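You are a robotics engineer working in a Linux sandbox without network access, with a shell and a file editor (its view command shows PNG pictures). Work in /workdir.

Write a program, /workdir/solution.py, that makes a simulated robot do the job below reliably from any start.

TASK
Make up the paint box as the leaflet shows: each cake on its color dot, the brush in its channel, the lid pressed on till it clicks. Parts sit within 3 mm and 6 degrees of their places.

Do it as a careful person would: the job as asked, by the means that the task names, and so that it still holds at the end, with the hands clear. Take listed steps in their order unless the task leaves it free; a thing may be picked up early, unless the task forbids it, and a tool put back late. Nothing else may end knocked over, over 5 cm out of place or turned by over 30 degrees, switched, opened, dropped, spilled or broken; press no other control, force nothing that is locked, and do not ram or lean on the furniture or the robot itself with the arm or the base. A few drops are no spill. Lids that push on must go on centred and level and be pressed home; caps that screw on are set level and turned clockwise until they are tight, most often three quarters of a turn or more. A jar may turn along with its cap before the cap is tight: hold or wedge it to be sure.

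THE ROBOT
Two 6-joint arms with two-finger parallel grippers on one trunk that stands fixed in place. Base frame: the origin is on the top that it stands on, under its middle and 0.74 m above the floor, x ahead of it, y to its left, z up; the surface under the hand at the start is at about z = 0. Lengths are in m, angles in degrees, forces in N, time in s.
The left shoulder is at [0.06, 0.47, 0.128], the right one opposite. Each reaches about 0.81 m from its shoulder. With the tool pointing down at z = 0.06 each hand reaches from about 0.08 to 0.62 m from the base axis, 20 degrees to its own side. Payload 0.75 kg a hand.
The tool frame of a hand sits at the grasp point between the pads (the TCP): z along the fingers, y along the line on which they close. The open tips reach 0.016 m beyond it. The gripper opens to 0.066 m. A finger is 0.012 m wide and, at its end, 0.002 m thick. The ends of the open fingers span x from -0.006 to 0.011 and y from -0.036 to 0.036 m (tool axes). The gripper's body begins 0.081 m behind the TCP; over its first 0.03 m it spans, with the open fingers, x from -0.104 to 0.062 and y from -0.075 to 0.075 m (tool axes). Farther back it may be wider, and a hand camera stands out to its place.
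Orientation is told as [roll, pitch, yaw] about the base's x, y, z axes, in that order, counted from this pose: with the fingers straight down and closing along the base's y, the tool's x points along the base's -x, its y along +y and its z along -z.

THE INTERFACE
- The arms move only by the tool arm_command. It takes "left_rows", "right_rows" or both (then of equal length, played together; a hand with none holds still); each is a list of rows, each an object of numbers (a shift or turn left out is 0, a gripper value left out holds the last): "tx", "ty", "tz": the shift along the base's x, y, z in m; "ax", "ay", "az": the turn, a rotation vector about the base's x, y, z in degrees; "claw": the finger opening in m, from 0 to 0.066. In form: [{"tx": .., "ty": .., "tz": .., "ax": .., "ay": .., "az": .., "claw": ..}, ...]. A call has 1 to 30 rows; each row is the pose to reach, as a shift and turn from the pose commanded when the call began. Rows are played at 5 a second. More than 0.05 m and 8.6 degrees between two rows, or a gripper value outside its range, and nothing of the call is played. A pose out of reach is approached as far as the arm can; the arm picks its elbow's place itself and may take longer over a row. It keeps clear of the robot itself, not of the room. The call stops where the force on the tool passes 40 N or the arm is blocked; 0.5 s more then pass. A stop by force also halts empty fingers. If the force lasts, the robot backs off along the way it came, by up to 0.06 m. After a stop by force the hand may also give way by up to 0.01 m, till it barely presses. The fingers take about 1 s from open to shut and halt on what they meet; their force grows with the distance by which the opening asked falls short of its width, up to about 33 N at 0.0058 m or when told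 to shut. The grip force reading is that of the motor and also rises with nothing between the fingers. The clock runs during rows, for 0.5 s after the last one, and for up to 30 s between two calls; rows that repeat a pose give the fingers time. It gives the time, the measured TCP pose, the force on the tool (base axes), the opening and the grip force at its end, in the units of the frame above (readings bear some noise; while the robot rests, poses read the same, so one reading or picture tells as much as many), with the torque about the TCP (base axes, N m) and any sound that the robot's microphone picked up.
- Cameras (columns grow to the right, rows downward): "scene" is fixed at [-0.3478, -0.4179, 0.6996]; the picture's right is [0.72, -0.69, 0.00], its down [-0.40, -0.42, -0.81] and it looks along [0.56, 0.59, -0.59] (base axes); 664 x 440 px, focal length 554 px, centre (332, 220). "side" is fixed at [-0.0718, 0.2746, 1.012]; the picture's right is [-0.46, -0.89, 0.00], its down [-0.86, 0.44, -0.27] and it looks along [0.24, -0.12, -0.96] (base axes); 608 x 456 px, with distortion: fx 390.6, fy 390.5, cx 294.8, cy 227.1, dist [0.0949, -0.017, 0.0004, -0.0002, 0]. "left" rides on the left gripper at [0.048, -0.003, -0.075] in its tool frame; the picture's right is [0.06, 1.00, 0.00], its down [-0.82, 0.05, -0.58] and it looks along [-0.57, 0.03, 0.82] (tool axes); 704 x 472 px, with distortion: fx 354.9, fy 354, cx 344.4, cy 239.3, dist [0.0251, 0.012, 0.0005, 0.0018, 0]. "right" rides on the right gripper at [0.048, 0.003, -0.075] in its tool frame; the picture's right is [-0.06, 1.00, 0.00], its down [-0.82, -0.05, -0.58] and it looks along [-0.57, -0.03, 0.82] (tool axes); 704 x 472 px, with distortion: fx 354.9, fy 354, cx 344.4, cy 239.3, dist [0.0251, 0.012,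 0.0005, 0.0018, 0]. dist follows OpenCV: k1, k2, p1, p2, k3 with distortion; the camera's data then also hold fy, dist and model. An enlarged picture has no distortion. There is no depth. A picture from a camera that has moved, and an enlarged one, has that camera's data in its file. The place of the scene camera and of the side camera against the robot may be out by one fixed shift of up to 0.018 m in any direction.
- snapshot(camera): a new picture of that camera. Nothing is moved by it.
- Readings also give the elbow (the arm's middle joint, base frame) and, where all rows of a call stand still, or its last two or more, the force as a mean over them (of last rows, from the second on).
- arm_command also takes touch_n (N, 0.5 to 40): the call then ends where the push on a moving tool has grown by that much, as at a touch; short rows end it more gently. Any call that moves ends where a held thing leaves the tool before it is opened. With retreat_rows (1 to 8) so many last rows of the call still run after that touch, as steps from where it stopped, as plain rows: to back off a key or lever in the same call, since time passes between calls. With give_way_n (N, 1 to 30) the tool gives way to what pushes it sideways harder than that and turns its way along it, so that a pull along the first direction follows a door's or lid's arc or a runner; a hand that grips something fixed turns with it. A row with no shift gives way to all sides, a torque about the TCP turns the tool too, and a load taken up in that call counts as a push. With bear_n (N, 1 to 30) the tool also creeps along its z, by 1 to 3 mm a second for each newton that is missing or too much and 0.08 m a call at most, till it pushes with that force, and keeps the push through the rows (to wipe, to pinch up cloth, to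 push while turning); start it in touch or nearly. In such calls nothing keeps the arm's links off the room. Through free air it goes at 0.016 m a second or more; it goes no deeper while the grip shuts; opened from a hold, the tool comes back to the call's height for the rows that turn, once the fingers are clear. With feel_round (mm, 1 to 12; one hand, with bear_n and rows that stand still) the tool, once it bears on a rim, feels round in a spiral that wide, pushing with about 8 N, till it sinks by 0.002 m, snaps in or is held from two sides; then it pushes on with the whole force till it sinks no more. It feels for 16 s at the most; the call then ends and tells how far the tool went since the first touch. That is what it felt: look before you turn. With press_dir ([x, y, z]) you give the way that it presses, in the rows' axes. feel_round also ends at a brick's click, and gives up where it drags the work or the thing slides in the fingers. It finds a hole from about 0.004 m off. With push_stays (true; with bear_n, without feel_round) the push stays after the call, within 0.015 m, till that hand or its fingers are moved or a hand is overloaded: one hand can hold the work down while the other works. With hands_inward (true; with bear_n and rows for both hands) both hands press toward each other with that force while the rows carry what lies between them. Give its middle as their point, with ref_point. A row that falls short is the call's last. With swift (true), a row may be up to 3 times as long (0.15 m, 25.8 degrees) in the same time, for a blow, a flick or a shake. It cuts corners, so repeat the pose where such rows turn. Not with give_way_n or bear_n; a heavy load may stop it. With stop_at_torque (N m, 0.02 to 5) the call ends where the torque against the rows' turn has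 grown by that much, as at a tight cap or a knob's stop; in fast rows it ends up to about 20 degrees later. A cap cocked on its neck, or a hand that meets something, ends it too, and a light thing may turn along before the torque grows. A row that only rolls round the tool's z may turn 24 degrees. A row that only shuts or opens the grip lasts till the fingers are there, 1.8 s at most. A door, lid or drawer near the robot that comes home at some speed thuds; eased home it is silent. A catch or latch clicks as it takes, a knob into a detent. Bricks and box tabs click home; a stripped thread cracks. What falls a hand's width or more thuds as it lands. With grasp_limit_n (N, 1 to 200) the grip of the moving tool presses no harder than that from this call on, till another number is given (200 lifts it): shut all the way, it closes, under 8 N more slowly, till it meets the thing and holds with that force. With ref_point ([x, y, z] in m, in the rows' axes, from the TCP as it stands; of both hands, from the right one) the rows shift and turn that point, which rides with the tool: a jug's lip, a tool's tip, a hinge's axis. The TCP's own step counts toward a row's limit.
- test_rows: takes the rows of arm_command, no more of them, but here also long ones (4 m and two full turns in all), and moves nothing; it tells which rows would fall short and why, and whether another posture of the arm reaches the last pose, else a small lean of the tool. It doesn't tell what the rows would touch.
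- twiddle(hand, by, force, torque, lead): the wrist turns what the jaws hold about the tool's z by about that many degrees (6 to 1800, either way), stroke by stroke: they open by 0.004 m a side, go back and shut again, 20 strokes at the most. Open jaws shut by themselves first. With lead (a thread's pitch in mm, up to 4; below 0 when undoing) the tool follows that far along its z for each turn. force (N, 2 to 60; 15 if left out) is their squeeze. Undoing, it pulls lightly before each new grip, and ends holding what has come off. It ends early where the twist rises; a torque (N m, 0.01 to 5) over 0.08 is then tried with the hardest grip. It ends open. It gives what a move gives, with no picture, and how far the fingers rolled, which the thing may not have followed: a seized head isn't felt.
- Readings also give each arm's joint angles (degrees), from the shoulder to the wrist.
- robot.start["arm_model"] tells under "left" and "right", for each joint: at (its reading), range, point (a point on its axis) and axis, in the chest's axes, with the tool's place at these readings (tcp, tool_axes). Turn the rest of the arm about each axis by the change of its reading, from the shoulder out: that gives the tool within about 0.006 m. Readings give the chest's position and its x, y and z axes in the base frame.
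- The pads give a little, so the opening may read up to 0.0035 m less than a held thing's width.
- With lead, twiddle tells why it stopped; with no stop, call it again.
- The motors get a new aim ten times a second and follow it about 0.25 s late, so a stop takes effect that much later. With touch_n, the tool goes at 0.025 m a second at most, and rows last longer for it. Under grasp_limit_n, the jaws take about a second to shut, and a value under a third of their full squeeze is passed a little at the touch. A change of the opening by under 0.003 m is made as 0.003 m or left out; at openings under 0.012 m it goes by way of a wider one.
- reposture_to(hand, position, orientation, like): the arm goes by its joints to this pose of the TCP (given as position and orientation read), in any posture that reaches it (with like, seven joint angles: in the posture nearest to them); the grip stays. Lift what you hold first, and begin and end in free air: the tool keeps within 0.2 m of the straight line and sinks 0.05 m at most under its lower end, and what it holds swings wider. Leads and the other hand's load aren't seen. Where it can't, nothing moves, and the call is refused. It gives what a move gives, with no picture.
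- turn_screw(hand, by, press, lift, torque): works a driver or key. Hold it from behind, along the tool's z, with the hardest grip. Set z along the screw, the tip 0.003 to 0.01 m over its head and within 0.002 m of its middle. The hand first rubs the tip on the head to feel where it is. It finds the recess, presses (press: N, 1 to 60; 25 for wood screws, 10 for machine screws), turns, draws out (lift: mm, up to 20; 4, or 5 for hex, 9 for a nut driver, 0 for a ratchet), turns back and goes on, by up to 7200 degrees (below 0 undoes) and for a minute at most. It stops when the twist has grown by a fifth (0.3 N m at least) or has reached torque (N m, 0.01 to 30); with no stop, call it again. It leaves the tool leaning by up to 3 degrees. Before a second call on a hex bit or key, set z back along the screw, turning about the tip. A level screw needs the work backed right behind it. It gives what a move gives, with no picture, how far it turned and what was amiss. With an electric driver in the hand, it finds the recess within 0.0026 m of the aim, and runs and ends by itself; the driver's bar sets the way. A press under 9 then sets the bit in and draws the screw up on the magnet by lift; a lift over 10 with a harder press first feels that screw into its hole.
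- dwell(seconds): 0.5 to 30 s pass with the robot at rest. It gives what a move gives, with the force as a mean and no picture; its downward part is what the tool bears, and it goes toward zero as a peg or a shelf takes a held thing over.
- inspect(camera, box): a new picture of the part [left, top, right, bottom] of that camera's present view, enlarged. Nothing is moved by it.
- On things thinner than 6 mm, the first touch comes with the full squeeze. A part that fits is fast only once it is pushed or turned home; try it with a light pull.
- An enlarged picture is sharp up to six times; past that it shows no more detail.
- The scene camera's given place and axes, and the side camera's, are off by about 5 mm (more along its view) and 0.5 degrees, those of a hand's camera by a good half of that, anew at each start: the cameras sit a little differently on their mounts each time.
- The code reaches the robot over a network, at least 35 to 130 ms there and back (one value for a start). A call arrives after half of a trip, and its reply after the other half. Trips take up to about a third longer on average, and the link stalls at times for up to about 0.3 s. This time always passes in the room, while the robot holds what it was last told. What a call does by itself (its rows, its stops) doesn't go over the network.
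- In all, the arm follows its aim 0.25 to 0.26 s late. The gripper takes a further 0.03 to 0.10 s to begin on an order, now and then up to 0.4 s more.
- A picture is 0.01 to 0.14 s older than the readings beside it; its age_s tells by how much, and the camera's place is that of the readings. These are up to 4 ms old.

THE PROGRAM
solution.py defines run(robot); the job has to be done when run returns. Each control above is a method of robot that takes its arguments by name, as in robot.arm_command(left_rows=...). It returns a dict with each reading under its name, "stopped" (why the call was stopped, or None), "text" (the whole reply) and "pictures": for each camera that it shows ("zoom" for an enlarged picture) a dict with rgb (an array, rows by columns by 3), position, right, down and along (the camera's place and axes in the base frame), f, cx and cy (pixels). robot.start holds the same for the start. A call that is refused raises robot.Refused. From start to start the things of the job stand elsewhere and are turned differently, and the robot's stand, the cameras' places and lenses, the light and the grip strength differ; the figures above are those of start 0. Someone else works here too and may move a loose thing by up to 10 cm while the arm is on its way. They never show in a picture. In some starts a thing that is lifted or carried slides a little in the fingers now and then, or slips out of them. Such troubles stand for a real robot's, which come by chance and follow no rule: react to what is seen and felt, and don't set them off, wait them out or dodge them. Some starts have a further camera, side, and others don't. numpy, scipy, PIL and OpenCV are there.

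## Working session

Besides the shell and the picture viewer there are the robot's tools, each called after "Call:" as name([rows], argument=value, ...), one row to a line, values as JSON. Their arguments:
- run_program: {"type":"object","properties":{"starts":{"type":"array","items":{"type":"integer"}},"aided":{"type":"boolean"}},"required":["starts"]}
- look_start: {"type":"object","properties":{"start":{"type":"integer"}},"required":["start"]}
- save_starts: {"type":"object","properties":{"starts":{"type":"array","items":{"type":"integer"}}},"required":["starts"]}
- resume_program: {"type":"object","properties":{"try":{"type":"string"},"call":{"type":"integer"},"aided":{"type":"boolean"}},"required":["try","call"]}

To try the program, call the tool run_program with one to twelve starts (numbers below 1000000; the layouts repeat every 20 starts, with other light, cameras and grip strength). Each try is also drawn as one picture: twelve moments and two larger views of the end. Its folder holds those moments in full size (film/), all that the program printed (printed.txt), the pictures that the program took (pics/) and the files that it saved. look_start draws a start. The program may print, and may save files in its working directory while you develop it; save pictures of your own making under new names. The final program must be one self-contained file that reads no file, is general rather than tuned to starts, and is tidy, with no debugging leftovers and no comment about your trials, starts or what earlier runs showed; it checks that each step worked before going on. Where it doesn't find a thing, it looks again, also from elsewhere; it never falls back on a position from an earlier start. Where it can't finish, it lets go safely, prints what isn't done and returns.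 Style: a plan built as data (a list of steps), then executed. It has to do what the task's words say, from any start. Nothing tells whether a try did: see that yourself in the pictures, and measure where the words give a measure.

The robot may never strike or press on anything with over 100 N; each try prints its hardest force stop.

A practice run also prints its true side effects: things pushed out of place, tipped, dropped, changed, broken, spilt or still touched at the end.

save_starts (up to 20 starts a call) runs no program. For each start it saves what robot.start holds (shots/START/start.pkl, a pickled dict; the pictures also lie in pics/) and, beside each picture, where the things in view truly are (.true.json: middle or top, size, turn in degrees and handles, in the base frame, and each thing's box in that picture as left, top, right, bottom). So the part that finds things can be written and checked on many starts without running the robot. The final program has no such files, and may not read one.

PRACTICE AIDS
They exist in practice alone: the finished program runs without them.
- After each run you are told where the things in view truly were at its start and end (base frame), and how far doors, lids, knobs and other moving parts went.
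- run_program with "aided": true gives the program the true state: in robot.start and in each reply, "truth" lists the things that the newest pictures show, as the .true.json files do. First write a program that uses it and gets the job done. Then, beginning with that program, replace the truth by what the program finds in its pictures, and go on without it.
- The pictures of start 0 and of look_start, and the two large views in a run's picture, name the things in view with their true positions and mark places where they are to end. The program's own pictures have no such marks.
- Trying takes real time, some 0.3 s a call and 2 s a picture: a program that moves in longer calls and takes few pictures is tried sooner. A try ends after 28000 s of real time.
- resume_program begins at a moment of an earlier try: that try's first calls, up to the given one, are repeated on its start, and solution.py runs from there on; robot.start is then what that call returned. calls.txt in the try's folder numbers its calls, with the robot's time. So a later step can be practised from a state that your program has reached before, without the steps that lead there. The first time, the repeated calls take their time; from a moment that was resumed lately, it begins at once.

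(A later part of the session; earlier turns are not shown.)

```bash
cd /workdir && sed -n '/SAVED/,$p' runs/020_start27/log.txt | cut -c1-260; echo; sed -n '/SAVED/,$p' runs/020_start20/log.txt | cut -c1-260 | head -14; grep -hE "TROUBLE|SEATED" runs/020_start2*/log.txt | cut -c1-110
```

```text
 700|123 SAVED
 704|124   case [0.06 -0.14 0.10 -0.02 -0.01 0.03] 1.00
 708|125   find brush [201.20 22.94 21.12 0.01 0.00 -0.07] 1.00
 712|126   refit brush [-0.28 -0.07 0.10 0.10 0.00 -0.07] 1.00
 712|126   refit brush [0.06 0.19 0.32 -0.21 0.01 -0.04] 1.00
 715|126   grasp off [0.09 -0.25 0.07 -1.03 -0.41 0.00] lean 0.10 reach 487.91
 716|126   held 8.30
 718|127   grip brush [0.43 0.04 -0.76 0.01 0.71 -0.23] 1.00 8.30
 722|128   grip brush [-0.73 -0.05 0.82 0.00 -0.17 0.04] 1.00 8.30
 722|128   hover [-1.04 -0.54 -2.90 0.44 0.14 -0.08]
 725|128   over [-0.53 -0.53 1.59 -0.85 -0.24 -0.02]
 731|129   case [-1.31 -0.08 -0.02 -0.02 0.00 -0.42] 1.00
 731|129 BRUSH [0.43 1.46 1.47 0.26 0.00 0.18] 0.91
 731|129 SAVED
 735|130   case [0.23 -0.04 0.08 -0.02 0.00 0.05] 1.00
 739|131   find lid [361.60 21.35 26.22 -0.12 -0.79 -0.19] 0.95
 743|132   refit lid [-0.07 0.06 0.23 0.32 0.27 0.01] 0.94
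 743|132   refit lid [0.03 -0.17 -0.24 -0.15 -0.07 0.01] 0.93
 749|132   grasp off [0.40 0.02 0.01 -0.71 -0.47 -0.11] lean 0.59 reach 540.94
 750|132   held 57.40
 752|133   grip lid [0.42 -0.02 3.08 0.02 0.24 0.00] 0.99 57.40
 756|134   grip lid [-0.07 0.03 0.11 0.00 -0.02 0.01] 1.00 57.40
 756|134   hover [0.62 2.45 16.47 -1.17 -4.31 -0.07]
 759|134   near [2.44 2.05 4.33 -0.29 -3.67 0.16]
 760|135   grip lid [-0.01 0.01 0.00 -0.00 -0.00 -0.00] 0.99 57.40
 761|135   dipped [2.31 1.70 -0.22 -0.10 -3.46 -0.16] [-1.20 1.80 -1.00]
 762|135   dipped [2.99 2.16 -0.52 0.10 -3.36 -0.06] [-1.70 3.50 -0.60]
 763|135   dipped [2.89 1.47 -1.41 -0.10 -3.36 -0.07] [-1.40 3.40 0.10]
 765|136   slid [1.10 -0.07] [-0.90 1.70 0.60]
 766|136   slid [-0.59 -2.07] [-0.20 1.00 1.40]
 771|139 LID [0.95 -2.33 2.84 0.26 -0.07 -0.14] 0.94
 775|140 LID [1.03 -2.46 2.24 -0.05 -0.65 -0.11] 0.85
 775|140 SAVED
 780|140   press 0 [-0.19 -0.44 -1.91 -0.86 0.10 0.00]
 781|140   pressed 8 [-1.86 3.30 -1.26 0.13 0.50 0.15] [-1.60 0.60 11.60]
 782|140   pressed 16 [-2.17 4.13 -0.76 0.53 0.69 0.28] [0.30 -0.40 16.60]
 783|140    [arm_command] heard: snap
 783|140   pressed 24 [-2.55 5.01 -0.34 1.12 0.89 0.41] [-1.50 6.20 25.50]
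 789|140   press 95 [0.22 -0.15 -1.03 -1.18 -0.47 -0.04]
 790|140   pressed 8 [-0.98 2.46 -0.32 -0.38 0.03 0.01] [0.20 -0.30 7.30]
 791|140   pressed 16 [-1.27 3.09 -0.11 0.02 0.23 0.03] [0.60 2.10 17.60]
 792|140   pressed 24 [-2.22 4.40 -0.42 0.51 0.62 0.25] [-1.30 4.20 25.20]
 801|140   press -95 [-0.61 0.13 -2.83 1.06 -0.53 -0.35]
 802|140   pressed 8 [-2.27 -1.71 -1.08 0.17 -0.01 -0.32] [-1.10 0.40 7.10]
 803|140   pressed 16 [-3.11 -2.64 -0.74 -0.33 0.30 -0.30] [-1.70 -2.10 14.50]
 804|140   pressed 24 [-3.66 -3.49 -0.31 -0.93 0.61 -0.37] [-3.10 -5.30 24.10]
 811|141 LID [1.16 -4.17 3.93 -1.06 -2.50 -1.16] 0.43
 813|141 END time 999.90

 742|114 SAVED
 746|115   case [-0.03 0.37 -0.00 0.01 -0.01 -0.06] 1.00
 750|116   find brush [201.47 67.22 20.55 -0.00 0.00 0.15] 0.99
 754|117   refit brush [0.06 -0.53 -0.08 0.06 0.00 0.03] 1.00
 754|117   refit brush [-0.03 0.38 0.16 -0.08 -0.00 0.02] 0.99
 757|117   grasp off [0.65 -0.95 -0.52 -1.17 -0.37 -0.35] lean 0.03 reach 446.19
 758|117   held 8.20
 760|118   grip brush [-0.37 0.03 -0.82 0.01 0.51 -0.21] 1.00 8.20
 764|119   grip brush [-0.62 -0.05 0.59 -0.00 -0.26 0.07] 1.00 8.20
 764|119   hover [-0.43 -0.39 -1.82 0.41 0.28 0.01]
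 768|119   over [-0.58 -0.50 0.66 -0.85 0.20 -0.19]
 770|119    [arm_command] left hand out of reach, approached as far as the arm can: row 4 (row 4: the arm would meet the robot's body; short by 0.004 m and 0.0 degrees)
 770|119 Traceback (most recent call last):
  File "solution.py", line 1839, in run
 213| 36   SEATED? white [-0.12 0.25 -0.13 -1.18 -0.81 0.10] 1.00
 277| 46   SEATED? yellow [-0.07 -0.31 0.23 -0.47 -0.02 0.24] 0.99
 327| 53   SEATED? orange [-0.04 0.22 0.09 -0.64 0.06 0.28] 0.99
 400| 63   SEATED? red [0.42 0.10 -0.05 -0.67 -1.35 0.41] 0.92
 440| 69   SEATED? black [-0.45 0.39 0.70 0.50 3.09 -0.70] 0.79
 476| 75   SEATED? brown [0.16 0.14 0.85 -0.06 2.02 -0.88] 0.98
 525| 82   SEATED? green [0.35 -0.27 0.38 -0.75 -1.08 0.07] 0.99
 558| 88   SEATED? teal [0.17 0.13 0.33 -0.19 -1.38 0.63] 1.00
 629| 98   SEATED? blue [-0.05 -0.02 0.93 -0.02 -4.90 1.29] 0.92
 662|104   SEATED? purple [0.61 -0.11 0.37 -0.45 -1.52 -0.16] 1.00
 742|114   SEATED? pink [0.60 -0.02 -0.27 -1.54 -0.33 0.11] 0.98
 108| 31   SEATED? white [-0.04 0.31 -0.13 -1.21 -0.48 0.01] 1.00
 166| 41   SEATED? yellow [-0.38 0.27 0.14 -0.88 1.50 -0.18] 1.00
 203| 47   SEATED? orange [-0.41 0.30 0.23 -0.63 1.59 -0.26] 0.99
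 271| 57   SEATED? red [-0.05 -0.08 0.21 -0.66 1.68 -0.30] 0.82
 329| 67   SEATED? black [0.19 -0.04 0.25 0.39 0.05 0.54] 0.81
 387| 77   SEATED? brown [-0.17 -0.02 0.36 0.58 2.05 0.73] 0.93
 453| 87   SEATED? green [0.22 -0.05 0.34 0.27 -0.38 0.51] 0.98
 520| 97   SEATED? teal [0.34 -0.23 0.24 -0.20 0.07 -0.18] 1.00
 545| 99 TROUBLE the right hand was stopped: stopped in row 5 (right hand): the held thing left the tool; the 
 595|106   SEATED? blue [0.47 -0.29 0.24 0.48 -0.08 0.13] 0.99
 628|112   SEATED? purple [-0.40 0.12 0.58 1.07 0.89 -0.17] 0.99
 700|123   SEATED? pink [0.01 0.05 0.27 -0.95 1.54 -0.16] 0.98
```

View /workdir/runs/020_start27/film.png

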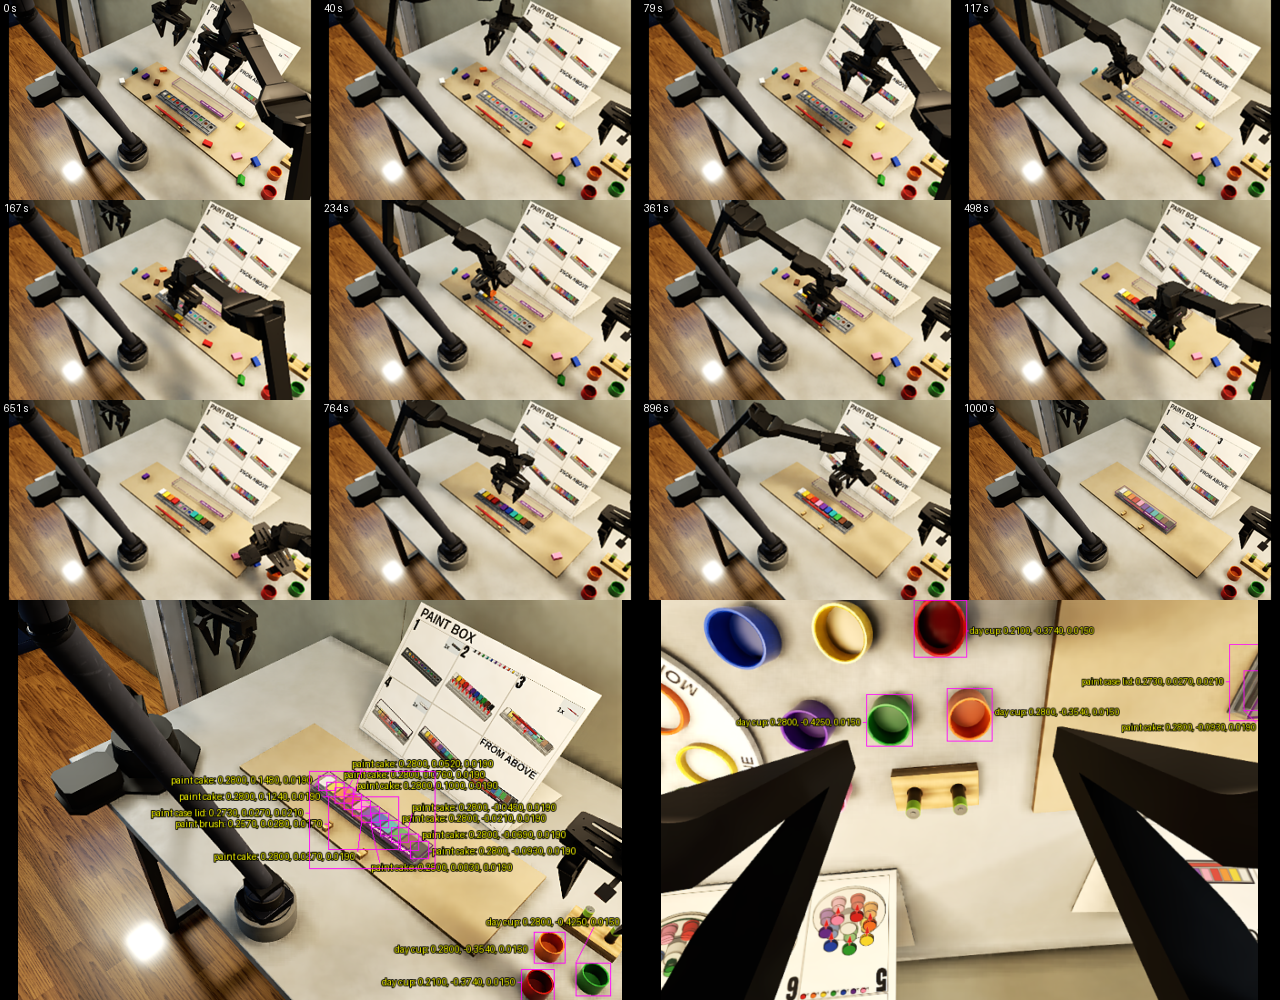

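```bash
cd /workdir && ls && wc -l src/*.py && cat build.py ed.py dev.py x6.py
```

```text
an.py
base.py
build.py
cal.pkl
cal.py
dev.py
ds.py
ed.py
kin.pkl
kin.py
kin2.py
lib.py
mkseen.py
mont.py
old
pics
plot.py
runs
shots
solution.py
src
start0
summ.py
t.py
t2.py
v
x1.py
x2.py
x3.py
x4.py
x5.py
x6.py
  111 src/a_geo.py
  178 src/b_view.py
  267 src/c_arm.py
  170 src/d_case.py
  206 src/e_cakes.py
   65 src/ee_long.py
  111 src/f_room.py
  271 src/g_bench.py
  220 src/h_cakes.py
   94 src/i_brush.py
   75 src/j_lid.py
 1768 total
import glob,sys
s=''.join(open(f).read() for f in sorted(glob.glob('/workdir/src/*.py')))
for extra in sys.argv[1:]: s+='\n'+open(extra).read()
open('/workdir/solution.py','w').write(s.rstrip()+'\n')
def sub(path,old,new,count=1):
    s=open(path).read(); assert s.count(old)>=1,(path,old[:60]); open(path,'w').write(s.replace(old,new) if count==0 else s.replace(old,new,count))
def between(path,a,b,new):
    s=open(path).read(); i=s.index(a); j=s.index(b,i) if b else len(s); open(path,'w').write(s[:i]+new+s[j:])
GEO,VIEW,ARM,CASE,CAKE,LONG,ROOM,BENCH,HC,HB,HL,PLAN=['src/'+n+'.py' for n in 'a_geo b_view c_arm d_case e_cakes ee_long f_room g_bench h_cakes i_brush j_lid k_plan'.split()]
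import pickle,time,traceback,base64
np.set_printoptions(precision=2,suppress=True,linewidth=200)
LOG=[]; TAG=['']; LINES=[]; SPY=[None]; MOVES=[]
def fmt(a):
    if isinstance(a,(float,np.floating)): return '%.2f'%a
    if isinstance(a,(np.ndarray,list,tuple)) and len(a) and not isinstance(a[0],str): return '['+' '.join('%.2f'%x for x in np.ravel(a))+']'
    return str(a)
def say(*a,quiet=False):
    LINES.append('%4d|%3d '%(SPY[0].n,len(LOG)-1)+' '.join(fmt(x) for x in a))
class Spy:
    def __init__(s,robot): s.r=robot; s.start=robot.start; s.Refused=robot.Refused; s.n=0; s.truth=robot.start.get('truth'); SPY[0]=s; s.time=0
    def __getattr__(s,name):
        def f(**kw):
            s.n+=1; r=getattr(s.r,name)(**kw)
            if 'truth' in r: s.truth=r['truth']
            s.time=r.get('time',s.time)
            if name in('arm_command','test_rows','dwell'):
                extra=[l for l in r['text'].split('\n') if not l.startswith(('time','left_','right_','chest','left joints','right joints','every row is in'))]
                if extra: say('   [%s]'%name,' | '.join(extra)[:260 if name!='test_rows' else 110])
            if name=='inspect': s.pic={k:v for k,v in r['pictures']['zoom'].items() if k!='rgb'}
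            return r
        return f
_look=Arm.look
def look(self,*a,**k):
    v=_look(self,*a,**k); v.n=self.robot.n
    LOG.append(dict(n=self.robot.n,h=self.name,tag=TAG[0],pic=self.robot.pic,joints=v.joints,eye=v.eye,tip=v.tip,opening=v.opening,truth=self.robot.truth,state=STATE[0]())); return v
STATE=[lambda:None]
Arm.look=look
_steer=Arm.steer
def steer(self,path,**k):
    m=dict(h=self.name,q0=self.joints.copy(),aim0=self.aim.copy(),lead0=self.lead.copy(),path=np.array(path),k=k,tip0=self.tip)
    r=_steer(self,path,**k)
    MOVES.append(dict(m,n=self.robot.n,q1=self.joints.copy(),aim1=self.aim.copy(),cut=r,tip1=self.tip,want=self.tip_at(path[-1]),force=self.reply[self.name+'_wrist_force'])); return r
Arm.steer=steer
def dump(robot,b):
    st={k:v for k,v in robot.start.items()}
    st['pictures']={c:{**p,'rgb':np.zeros((p['rgb'].shape[0],p['rgb'].shape[1],0),np.uint8)} for c,p in st['pictures'].items()}
    pickle.dump(dict(start=st,log=LOG,cal=cal_of(b),moves=MOVES,saved=SAVED),open('log.pkl','wb'))
    say('END time',robot.time)
    open('log.txt','w').write('\n'.join(LINES)+'\n')
SAVED={}
def save(b):
    SAVED[SPY[0].n]=pickle.dumps(dict(arms={n:{k:v for k,v in a.__dict__.items() if k not in('robot','reply')} for n,a in b.arms.items()},
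        active=b.active and b.active.name,rest={k:v for k,v in b.__dict__.items() if k not in('arms','active','sightings','open_views')}))
    say('SAVED')
def restore(robot,blob):
    d=pickle.loads(base64.b64decode(blob)); b=Bench.__new__(Bench); b.__dict__.update(d['rest']); b.sightings={}; b.arms={}
    for n,v in d['arms'].items():
        a=Arm.__new__(Arm); a.__dict__.update(v); a.robot=robot; a.reply=robot.start; b.arms[n]=a
    b.active=b.arms.get(d['active']); return b
def watch(b):
    STATE[0]=lambda:dict(case=b.case,board=b.board,parts=dict(b.parts),held=b.held,cakes=dict(b.cakes),filled=dict(b.filled))
def cal_of(b): return {a.name:(a.mount,a.offsets,b.case,a.base) for a in b.arms.values()}
def run(robot):
    robot=Spy(robot); b=Bench(robot); watch(b)
    try:
        for name in b.arms:
            b.calibrate(name); b.survey(name)
        b.find_part('brush'); b.find_part('lid')
        say('found',sorted(b.cakes))
        for c in [COLOURS[k] for k in (0,1,2,3,10,9,8,7,6,5,4)]:
          for k in range(3):
            try: place_cake(b,c); break
            except Trouble as t:
                say('TROUBLE',t)
                if b.held: let_go(b,10)
                b.active.go(moved(b.active.tip,Z*30))
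        save(b)
        place_brush(b); save(b)
        put_lid(b); save(b)
        press_lid(b)
        b.park(b.active)
    except Exception: say(traceback.format_exc()); print(traceback.format_exc()[-600:])
    finally: dump(robot,b)
```

```bash
cd /workdir && cat src/a_geo.py src/b_view.py src/c_arm.py
```

```text
"""Make up the paint box: cakes on their dots, brush in its channel, lid pressed on.

Each arm first calibrates itself on the case with its hand camera.  Every grasp and
every placement is then aimed by fitting the known shapes of the parts to fresh
pictures, and is checked before the next one.  Lengths are in mm, angles in degrees.
"""
import itertools
import math
import re

import cv2
import numpy as np

# ------------------------------------------------------------------ geometry

X, Y, Z = np.eye(3)
DOWN = np.diag([-1.0, 1.0, -1.0])
SIGNS = np.array(list(itertools.product((-1.0, 1.0), repeat=3)))
inv = np.linalg.inv
norm = np.linalg.norm


class Trouble(Exception):
    """A step didn't work out; the message says what was seen or felt."""


def turn(vector):
    """Rotation matrix of a rotation vector."""
    return cv2.Rodrigues(np.radians(np.asarray(vector, float)))[0]


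def turn_vector(rotation):
    return np.degrees(cv2.Rodrigues(np.ascontiguousarray(rotation))[0].ravel())


def frame(position=(0, 0, 0), rotation=np.eye(3)):
    pose = np.eye(4)
    pose[:3, :3], pose[:3, 3] = rotation, position
    return pose


def nudge(six):
    return frame(six[:3], turn(six[3:]))


def moved(pose, shift=(0, 0, 0), spin=(0, 0, 0)):
    """The pose shifted, and turned about its own origin, in the outer frame's axes."""
    return frame(pose[:3, 3] + shift, turn(spin) @ pose[:3, :3])


def gap(goal, pose):
    """The shift and the turn that take the pose to the goal."""
    return np.r_[goal[:3, 3] - pose[:3, 3], turn_vector(goal[:3, :3] @ pose[:3, :3].T)]


def carry(pose, points):
    return np.asarray(points) @ pose[:3, :3].T + pose[:3, 3]


def unit(vectors):
    return vectors / np.maximum(norm(vectors, axis=-1, keepdims=True), 1e-9)


def angle(a, b):
    return math.degrees(math.acos(np.clip(unit(a) @ unit(b), -1, 1)))


def spin_onto(a, b):
    """The least turn that takes one direction to another."""
    return unit(np.cross(a, b)) * angle(a, b)


def heading(vector):
    return math.degrees(math.atan2(vector[1], vector[0]))


def along(start, end, count):
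    """Points spread evenly over a segment."""
    share = (np.arange(count)[:, None] + 0.5) / count
    return np.asarray(start, float) * (1 - share) + np.asarray(end, float) * share


def box_distance(points, pose, half):
    """Distance from each point to a box; below 0 inside it."""
    beyond = np.abs(carry(inv(pose), points)) - half
    return norm(np.maximum(beyond, 0), axis=-1) + np.minimum(beyond.max(-1), 0)


def hidden(points, eye, pose, half):
    """Which points a box hides from the eye."""
    local = inv(pose)
    start = carry(local, points)
    way = carry(local, eye) - start
    way[np.abs(way) < 1e-9] = 1e-9
    a, b = (-np.asarray(half) - start) / way, (np.asarray(half) - start) / way
    enter, leave = np.minimum(a, b).max(1), np.maximum(a, b).min(1)
    return (enter < leave) & (leave > 0)


def solve(misfit, start, spread, scale=1.0, rounds=4):
    """Robust least squares; the unknowns are expected within `spread` of zero."""
    x = np.array(start, float)
    firmness = 1 / np.asarray(spread, float) ** 2
    for _ in range(rounds):
        errors = misfit(x)
        slopes = np.array([misfit(x + step) - errors for step in np.eye(len(x)) * 0.01]).T * 100
        weighted = slopes.T / (1 + (errors / scale) ** 2)
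        x -= np.linalg.solve(weighted @ slopes + np.diag(firmness), weighted @ errors + firmness * x)
    return x


# ------------------------------------------------------------------ pictures

DARKER = (-0.58, -0.58, -0.58)      # how the colour changes going outward over an edge
BRIGHTER = (0.58, 0.58, 0.58)
TO_WOOD = (1.2, 0.0, -1.2)
ANY = (0.0, 0.0, 0.0)

# Outline of a finger as the camera sees it: x, distance outward from the pad, z (tip frame).
FINGER = np.array([[5, 0, 0], [5, 1.5, 0], [-5, 0, 0], [-29.7, 6.6, -75], [19.7, 35.4, -75], [0, 60, -80]])


def camera_pose(picture):
    axes = np.c_[picture["right"], picture["down"], picture["along"]]
    return frame(np.array(picture["position"]) * 1000, turn(turn_vector(axes)))


def toned(colours):
    return 100 * np.log(colours + 20)


class Edges:
    """Points on a part's edges, with the edge's way, its outward side and its contrast."""

    def __init__(self, rows=(), ratios=False):
        self.rows = np.vstack([np.zeros((0, 12)), *rows])
        self.ratios = ratios                            # colours count by their ratios, as under shade
        self.points, self.ways, self.outward, self.contrast = np.split(self.rows, 4, axis=1)

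    @staticmethod
    def line(start, end, outward, contrast, count):
        rest = np.r_[unit(np.subtract(end, start)), outward, contrast]
        return np.c_[along(start, end, count), np.tile(rest, (count, 1))]

    def only(self, keep):
        return Edges([self.rows[keep]], self.ratios)


class Hits:
    """Where the edges of a part were found in a view."""

    def __init__(self, view, points, pixels, normals, sought):
        self.view, self.points, self.pixels, self.normals = view, points, pixels, normals
        self.sought = sought

    def misfit(self, pose, eye=None):
        """Distances in pixels from the edges of the part at this pose."""
        return ((self.view.project(carry(pose, self.points), eye) - self.pixels) * self.normals).sum(1)


class View:
    """An undistorted picture of a hand camera, with the hand's place and opening."""

    def __init__(self, picture, joints, eye, tip, opening):
        self.rgb = cv2.GaussianBlur(picture["rgb"].astype(np.float32), (0, 0), 0.8)
        self.size = np.array(self.rgb.shape[1::-1])
        self.f = picture["f"]
        self.centre = np.array([picture["cx"], picture["cy"]]) - 0.5
        self.joints, self.eye, self.tip, self.opening = joints, eye, tip, opening
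        self.hsv = cv2.cvtColor(self.rgb / 255, cv2.COLOR_RGB2HSV)
        self.fingers = self.finger_mask()
        slopes = np.gradient(toned(self.rgb), axis=(0, 1))
        self.sharpness = np.sqrt(sum((slope ** 2).sum(2) for slope in slopes))

    def project(self, points, eye=None):
        eye = self.eye if eye is None else eye
        local = (np.asarray(points) - eye[:3, 3]) @ eye[:3, :3]
        return local[..., :2] / np.maximum(local[..., 2:], 1.0) * self.f + self.centre

    def on_plane(self, pixels, height):
        """The points at this height that the pixels show."""
        flat = (np.atleast_2d(pixels) - self.centre) / self.f
        rays = np.c_[flat, np.ones(len(flat))] @ self.eye[:3, :3].T
        return self.eye[:3, 3] + rays * (height - self.eye[2, 3]) / np.minimum(rays[:, 2:], -0.05)

    def scale(self, point):
        """Pixels to the mm at a point."""
        return self.f / max((point - self.eye[:3, 3]) @ self.eye[:3, 2], 20.0)

    def shape(self, points):
        """Mask of the convex hull of some points."""
        mask = np.zeros(self.size[::-1], np.uint8)
        corners = np.clip(self.project(points), -2e4, 2e4) * 8
        cv2.fillConvexPoly(mask, cv2.convexHull(corners.round().astype(np.int32)), 1, cv2.LINE_8, 3)
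        return mask

    def finger_mask(self):
        mask = np.zeros(self.size[::-1], np.uint8)
        for side in (-1, 1):
            outline = (FINGER + Y * self.opening / 2) * (1, side, 1)
            mask |= self.shape(carry(self.tip, outline))
        return mask

    def shows(self, points, margin=3):
        """Which points lie in the picture and clear of the fingers by so many pixels."""
        pixels = self.project(points)
        covered = cv2.dilate(self.fingers, np.ones((2 * int(margin) + 1,) * 2, np.uint8))
        u, v = np.clip(pixels.round().astype(int), 0, self.size - 1).T
        return ((pixels > margin) & (pixels < self.size - 1 - margin)).all(1) & (covered[v, u] == 0)

    def sample(self, pixels):
        pixels = np.asarray(pixels, np.float32)
        grid = pixels if pixels.ndim == 3 else pixels[None]
        colours = cv2.remap(self.rgb, grid[..., 0], grid[..., 1], cv2.INTER_LINEAR,
                            borderMode=cv2.BORDER_REPLICATE)
        return colours.reshape(*pixels.shape[:-1], 3)

    def seek(self, edges, pose, reach, least=5.0):
        """Look across each edge point, up to `reach` pixels, for the step in colour."""
        if not len(edges.points):
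            return Hits(self, np.zeros((0, 3)), np.zeros((0, 2)), np.zeros((0, 2)), 0)
        pixels = self.project(carry(pose, edges.points))
        ways = self.project(carry(pose, edges.points + 0.1 * edges.ways)) - pixels
        out = self.project(carry(pose, edges.points + 0.1 * edges.outward)) - pixels
        normals = unit(np.c_[ways[:, 1], -ways[:, 0]])
        normals *= np.where((normals * out).sum(1) < 0, -1, 1)[:, None]
        steps = np.arange(-math.ceil(reach) - 2, math.ceil(reach) + 2.1, 0.5)
        lines = pixels[:, None] + normals[:, None] * steps[:, None]
        profile = sum(self.sample(lines + unit(ways)[:, None] * k) for k in (-1.5, 0, 1.5)) / 3
        plain, steps = profile[:, 3:] - profile[:, :-3], steps[:-3] + 0.75
        change = toned(profile[:, 3:]) - toned(profile[:, :-3]) if edges.ratios else plain
        strength = np.where(edges.contrast.any(1)[:, None],
                            (change * edges.contrast[:, None]).sum(2), norm(change, axis=2))
        before, here, after = strength[:, :-2], strength[:, 1:-1], strength[:, 2:]
        peaks = here * ((here >= before) & (here > after)) * np.exp(-0.5 * (steps[1:-1] / reach) ** 2)
        rows, best = np.arange(len(pixels)), peaks.argmax(1) + 1
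        found = (peaks.max(1) > 0) & (strength[rows, best] > least)
        if edges.ratios:                                # ratios draw an edge toward its dark side
            strength = (plain * unit(plain[rows, best])[:, None]).sum(2)
            for _ in range(4):
                best = np.clip(best + np.argmax([strength[rows, best + k] for k in (-1, 0, 1)], 0) - 1, 1, len(steps) - 2)
        before, here, after = (strength[rows, best + k] for k in (-1, 0, 1))
        offset = steps[best] + np.clip(0.25 * (before - after) / np.minimum(before - 2 * here + after, -1e-6), -0.5, 0.5)
        found &= np.abs(offset) <= reach
        pixels = pixels + normals * offset[:, None]
        return Hits(self, edges.points[found], pixels[found], normals[found], len(found))


def track(views, edges_in, pose, spread, reaches, least=5.0):
    """Fit a part's pose to its edges.  `spread` is how far it may be off, in its own axes.

    Returns the pose and the share of the edge points that agree with it.
    """
    x = np.zeros(6)
    for reach in reaches:
        now = pose @ nudge(x)
        scales = [view.scale(now[:3, 3]) for view in views]
        hits = [view.seek(edges_in(view, now), now, max(reach * scale, 2.0), least)
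                for view, scale in zip(views, scales)]

        def misfit(six):
            return np.concatenate([found.misfit(pose @ nudge(six)) for found in hits]) / 1.5

        x = solve(misfit, x, spread, scale=max(0.5, 0.2 * reach * max(scales)), rounds=3)
    pose = pose @ nudge(x)
    close = sum((np.abs(found.misfit(pose)) < max(1.2, 0.3 * scale)).sum()
                for found, scale in zip(hits, scales))
    return pose, close / max(sum(found.sought for found in hits), 12)


def locate(view, height, marks, yaws=range(0, 360, 4)):
    """The level pose that best puts a part's marks, each a mask and its points, where a view has them."""
    grid = np.stack(np.meshgrid(np.arange(20, 520, 2.0), np.arange(-480, 480, 2.0), [height], indexing="ij"), -1)[:, :, 0]
    pixels = view.project(grid).astype(np.float32)
    maps = [cv2.remap(cv2.dilate(mask.astype(np.float32), np.ones((3, 3))), pixels[..., 0], pixels[..., 1],
                      cv2.INTER_LINEAR) for mask, _ in marks]
    maps = [cv2.GaussianBlur(cv2.dilate(plan, np.ones((3, 3))), (0, 0), 1.2) for plan in maps]
    best = (None, -1.0)
    for yaw in yaws:
        votes = 0
        for plan, (_, points) in zip(maps, marks):
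            kernel = np.zeros((145, 145), np.float32)
            np.add.at(kernel, tuple(((points @ turn(Z * yaw).T)[:, :2] / 2 + 72).round().astype(int).T), 1)
            votes = votes + cv2.filter2D(plan, -1, kernel, borderType=cv2.BORDER_CONSTANT)
        if votes.max() > best[1]:
            best = frame(grid[np.unravel_index(votes.argmax(), votes.shape)], turn(Z * yaw)), votes.max()
    return best[0], best[1] / sum(len(points) for _, points in marks)


# ------------------------------------------------------------------ arms

USED = [0, 1, 3, 4, 5, 6]                               # the six joints among the seven readings
TIP = frame((3.45, 0.0, 16.3))                          # middle between the fingertips, from the TCP
PLAY = np.array([0.19, 1.0, 0.42, 0.09, 0.2, 0.13])     # half of each joint's friction dead band
OFFSET_SPREAD = np.r_[[1.5] * 5, 2.5, [0.15] * 2, [0.4] * 2, [1.2] * 3, [0.3] * 3]
WIDE = 66.0
REACH = 565.0                                           # from a shoulder, with the fingers pointing down


class Arm:
    """One arm: calibrated kinematics, and moves that make up for the joints' friction.

    Poses are those of the tip frame: the tool's axes, set between the ends of the fingers.
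    """

    def __init__(self, robot, name):
        self.robot, self.name = robot, name
        self.side = 1 if name == "left" else -1
        start = robot.start
        model = start["arm_model"][name]
        chest = frame(np.array(start["chest position"]) * 1000, np.array(start["chest axes"]).T)
        self.rest = np.array(model["at"])[USED]
        self.limits = np.array(model["range"])[USED]
        self.pivots = carry(chest, np.array(model["point"])[USED] * 1000)
        self.axes = unit(np.array(model["axis"])[USED] @ chest[:3, :3].T)
        tool_axes = turn(turn_vector(chest[:3, :3] @ np.array(model["tool_axes"]).T))
        self.home = frame(carry(chest, np.array(model["tcp"]) * 1000), tool_axes)
        picture = start["pictures"][name]
        self.lens = picture["f"], np.array([picture["cx"], picture["cy"]])
        self.frame_size = np.array(picture["rgb"].shape[1::-1])
        self.mount = inv(self.home @ TIP) @ camera_pose(picture)        # the camera in the tip frame
        self.offsets = np.zeros(len(OFFSET_SPREAD))     # joint zeros, sag, and the hand's seat
        self.base = np.eye(4)
        self.joints = self.rest.copy()
        self.aim = self.rest.copy()                     # the joint angles that were last asked for
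        self.lead = np.zeros(6)                         # aim less reading, midway in the dead band
        self.opening = self.claw = WIDE
        self.reply = start

    # -- kinematics

    def chain(self, joints):
        """The TCP by the nominal model, with the joints' axes and pivots."""
        rotation, shift, axes, pivots = np.eye(3), np.zeros(3), [], []
        for axis, pivot, change in zip(self.axes, self.pivots, joints - self.rest):
            axes.append(rotation @ axis)
            pivots.append(rotation @ pivot + shift)
            rotation = rotation @ turn(axis * change)
            shift = pivots[-1] - rotation @ pivot
        return frame(shift, rotation) @ self.home, np.array(axes), np.array(pivots)

    def tip_at(self, joints, offsets=None):
        """Where the fingertips truly are at these joint readings."""
        offsets = self.offsets if offsets is None else offsets
        tcp, axes, pivots = self.chain(joints)
        masses = np.array([pivots[1] + pivots[2], pivots[2] + pivots[4], pivots[4] + tcp[:3, 3]]) / 2
        levers = np.array([masses[min(j - 1, 2):].sum(0) - (3 - min(j - 1, 2)) * pivots[j]
                           for j in range(1, 5)])
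        loads = 0.0075 * (axes[1:5, 1] * levers[:, 0] - axes[1:5, 0] * levers[:, 1])
        bent = joints + offsets[:6] + np.r_[0, offsets[6:10] * loads, 0]
        return self.base @ self.chain(bent)[0] @ TIP @ nudge(offsets[10:])

    def rates(self, joints, point=None):
        """Shift of a point of the hand, and turn, for one degree of each joint."""
        tcp, axes, pivots = self.chain(joints)
        point = tcp[:3, 3] if point is None else point
        return np.r_[np.radians(np.cross(axes, point - pivots).T), axes.T]

    def true_rates(self, point=(0, 0, 0)):
        """The same by the calibrated model, at the present posture, for a point in the tip frame."""
        now = self.tip @ frame(point)
        return np.array([gap(self.tip_at(self.joints + step) @ frame(point), now) for step in np.eye(6) / 10]).T * 10

    def joints_for(self, goal, seed, model=None):
        """Joint readings that bring the tip (or `model`) to the goal; None if there are none."""
        joints = np.array(seed, float)
        for _ in range(40):
            now = (model or self.tip_at)(joints)
            error = gap(goal, now)
            if np.abs(error).max() < 0.005:
                return joints
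            step = np.linalg.lstsq(self.rates(joints, now[:3, 3]), error, rcond=1e-5)[0]
            joints += step / max(1.0, np.abs(step).max() / 20)
        return None

    def posture(self, goal):
        """The elbow-up posture for a tip pose, if it lies well within the joints' ranges."""
        bearing = heading(goal[:3, 3] - self.pivots[0]) - heading(self.home[:3, 3] - self.pivots[0])
        seed = np.array([self.rest[0] + bearing * self.axes[0, 2], 15, 90, 0, 75, 0])
        error = gap(goal, self.chain(seed)[0])
        seed[5] = error[5] * np.sign(self.axes[5, 2])
        joints = self.joints_for(goal, seed)
        if joints is None:
            return None
        joints[5] = (joints[5] + 180) % 360 - 180
        inside = (joints > self.limits[:, 0] + 6) & (joints < self.limits[:, 1] - 6)
        return joints if inside.all() and joints[2] > 32 and joints[4] > 15 else None

    def reaches(self, pose, extra=0.0):
        return norm((pose[:3, 3] - self.pivots[0])[:2]) < REACH + extra

    @property
    def tip(self):
        return self.tip_at(self.joints)

    # -- readings

    def read(self):
        """Take in the last reply; its reading of the TCP is finer than those of the joints."""
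        told = {key: self.reply[f"{self.name}_{key}"]
                for key in ("position", "orientation", "joint angles", "gripper_width")}
        roll, pitch, yaw = told["orientation"]
        tcp = frame(np.array(told["position"]) * 1000, turn(Z * yaw) @ turn(Y * pitch) @ turn(X * roll) @ DOWN)
        rough = np.array(told["joint angles"])[USED]
        fine = self.joints_for(tcp, rough, lambda joints: self.chain(joints)[0])
        self.joints = rough if fine is None else fine
        self.opening = told["gripper_width"] * 1000

    def look(self, points=None, margin=0.0):
        """A picture, enlarged to the given points and so many mm round them."""
        low, high = np.zeros(2), self.frame_size.astype(float)
        if points is not None:
            local = carry(inv(self.tip @ self.mount), np.atleast_2d(points))
            depth = np.maximum(local[:, 2:], 20)
            pixels = local[:, :2] / depth * self.lens[0] + self.lens[1]
            rim = margin * self.lens[0] / depth
            first, last = (pixels - rim).min(0), (pixels + rim).max(0)
            span = self.frame_size * np.clip(((last - first) / self.frame_size).max(), 0.18, 1)
            low = np.clip((first + last - span) / 2, 0, self.frame_size - span)
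            high = low + span
        box = [int(round(value)) for value in (*low, *high)]
        picture = self.robot.inspect(camera=self.name, box=box)["pictures"]["zoom"]
        tip = self.tip
        return View(picture, self.joints.copy(), tip @ self.mount, tip, self.opening)

    # -- moves

    def play(self, aims, claw=None, **options):
        """Play rows given as joint aims.  Returns why they were cut short, if they were."""
        if claw is not None:
            self.claw = float(np.clip(claw, 0, WIDE))
        steps = []
        for last, aim in zip([self.aim, *aims], aims):
            stride = gap(self.chain(aim)[0], self.chain(last)[0])
            count = max(1, math.ceil(norm(stride[:3]) / 46), math.ceil(norm(stride[3:]) / 8.2))
            steps += [last + (aim - last) * (k + 1) / count for k in range(count)]
        for first in range(0, len(steps), 21):
            part = steps[first:first + 21]
            self.reply = self.robot.arm_command(**{self.name + "_rows": self.rows(part)}, **options)
            self.read()
            cut = self.reply["stopped"] or ("out of reach" in self.reply["text"] and "out of reach")
            if cut:
                self.aim = self.joints + self.lead * ("now the measured one" not in self.reply["text"])
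                return cut
            self.aim = part[-1].copy()
        return None

    def rows(self, aims):
        """Joint aims as rows of a command; their turns may pass half a circle."""
        origin, rows, spin = self.chain(self.aim)[0], [], np.zeros(3)
        for aim in aims:
            step = gap(self.chain(aim)[0], origin)
            spin = min(step[3:], step[3:] - 360 * unit(step[3:]), key=lambda each: norm(each - spin))
            values = *(step[:3] / 1000), *spin, self.claw / 1000
            rows.append(dict(zip(("tx", "ty", "tz", "ax", "ay", "az", "claw"), map(float, values))))
        return rows

    def permits(self, path, skip=0):
        """Whether the robot would follow a joint path, bar its first rows, without meeting itself."""
        aims = [joints + self.lead for joints in path[::-1][::len(path) // 29 + 1][::-1]]
        try:
            text = self.robot.test_rows(**{self.name + "_rows": self.rows(aims)})["text"]
        except self.robot.Refused:
            return False
        short = re.search(r"fall short: row ([\d, ]+)", text)
        return "short" not in text or bool(short) and max(map(int, re.findall(r"\d+", short[1]))) <= skip

    def allows(self, *goals):
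        """Whether the arm can take these tip poses, with some room to its own base and to the trunk."""
        nearer = [moved(goal, 7 * unit((post - goal[:3, 3]) * (1, 1, 0)))
                  for goal in (goals[0], goals[-1]) for post in (self.pivots[0], np.zeros(3))]
        path = [self.posture(goal) for goal in goals]
        if any(joints is None for joints in path):
            return False
        path += [joints for joints in map(self.posture, nearer) if joints is not None]
        return self.permits([*np.linspace(self.joints, path[0], 6)[1:-1], *path], skip=4)

    def steer(self, path, hold=1, touching=False, **options):
        """Take the joints along a path: each aim leads by the dead band, and rests in its middle."""
        aims, last, ways = [], self.joints, np.zeros(6)
        for joints in path:
            ways = np.where(np.abs(joints - last) > 1e-3, np.sign(joints - last), ways)
            aims.append(np.where(ways == 0, self.aim, joints + self.lead + ways * PLAY))
            last = joints
        cut = self.play([*aims, *[aims[-1]] * hold, aims[-1] - ways * PLAY], **options)
        if not cut and not touching:
            self.lead = np.where(ways == 0, self.lead, self.aim - self.joints)
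        return cut

    def route(self, goals, pace):
        """Joint path along straight lines through tip poses; the wrist turns the way that is open."""
        path, pose, joints = [], self.tip, self.joints
        for goal in goals:
            end = self.posture(goal)
            if end is None:
                raise Trouble(f"the {self.name} hand can't reach {goal[:3, 3].round()}")
            step = gap(goal, pose)
            count = math.ceil(max(norm(step[:3]) / pace, norm(step[3:]) / 6, 1,
                                  np.abs(end - joints).max() / 6.5))
            first = joints
            for share in np.arange(1, count + 1) / count:
                between = first + (end - first) * share
                target = frame(pose[:3, 3] + step[:3] * share, self.tip_at(between)[:3, :3])
                joints = self.joints_for(target, between)
                joints = between if joints is None else joints
                path.append(joints)
            pose = goal
        return path

    def go(self, *goals, pace=28.0, hold=1, **options):
        """Move through tip poses, to within a few mm."""
        stopped = self.steer(self.route(goals, pace), hold=hold, **options)
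        if stopped:
            raise Trouble(f"the {self.name} hand was stopped: {stopped}")

    def inch(self, goal, point=(0, 0, 0), sink=True, touching=False, rows=2):
        """A short move that takes `point` of the hand to its place at the goal, or just over it.

        Friction makes the large joints unfit for small steps to and fro, so the shoulder
        only ever lowers the hand and the wrist does the rest.
        """
        tip, rates = self.tip, self.true_rates(point)
        error = np.r_[carry(goal, point) - carry(tip, point), gap(goal, tip)[3:]]
        step = np.zeros(6)
        step[[1, 3, 4, 5]] = np.linalg.solve(rates[np.ix_((0, 1, 2, 5), (1, 3, 4, 5))], error[[0, 1, 2, 5]])
        if not sink or step[1] * rates[2, 1] > -0.3:
            step[1], step[3:] = 0, np.linalg.solve(rates[(0, 1, 5), 3:], error[[0, 1, 5]])
        step[np.abs(step) < 0.05] = 0
        if self.steer([self.joints + step * (k + 1) / rows for k in range(rows)], touching=touching):
            raise Trouble(f"the {self.name} hand met something: {self.reply['stopped']}")

    def off(self, goal, point=(0, 0, 0)):
        """Where `point` of the hand is, counted from its place at the goal."""
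        return carry(self.tip, point) - carry(goal, point)

    def settle(self, goal, within, point=(0, 0, 0), tries=3):
        """Bring `point` of the hand over its place at the goal."""
        for _ in range(tries):
            if norm(self.off(goal, point)[:2]) > within:
                self.inch(goal, point, sink=False, rows=1)

    def lower(self, goal, point=(0, 0, 0), within=1.0):
        """Come straight down to a tip pose, in steps that get shorter."""
        for _ in range(5):
            height = self.off(goal, point)[2]
            if height < 1.1:
                break
            self.inch(moved(goal, Z * (0.3 * height if height > 5 else 0.2)), point, touching=height < 5)
            if self.off(goal, point)[2] > 2:
                self.settle(goal, 1.5 * within, point, 1)

    def grip(self, opening, **options):
        self.play([self.aim] * 3, claw=opening, **options)
        return self.opening
```

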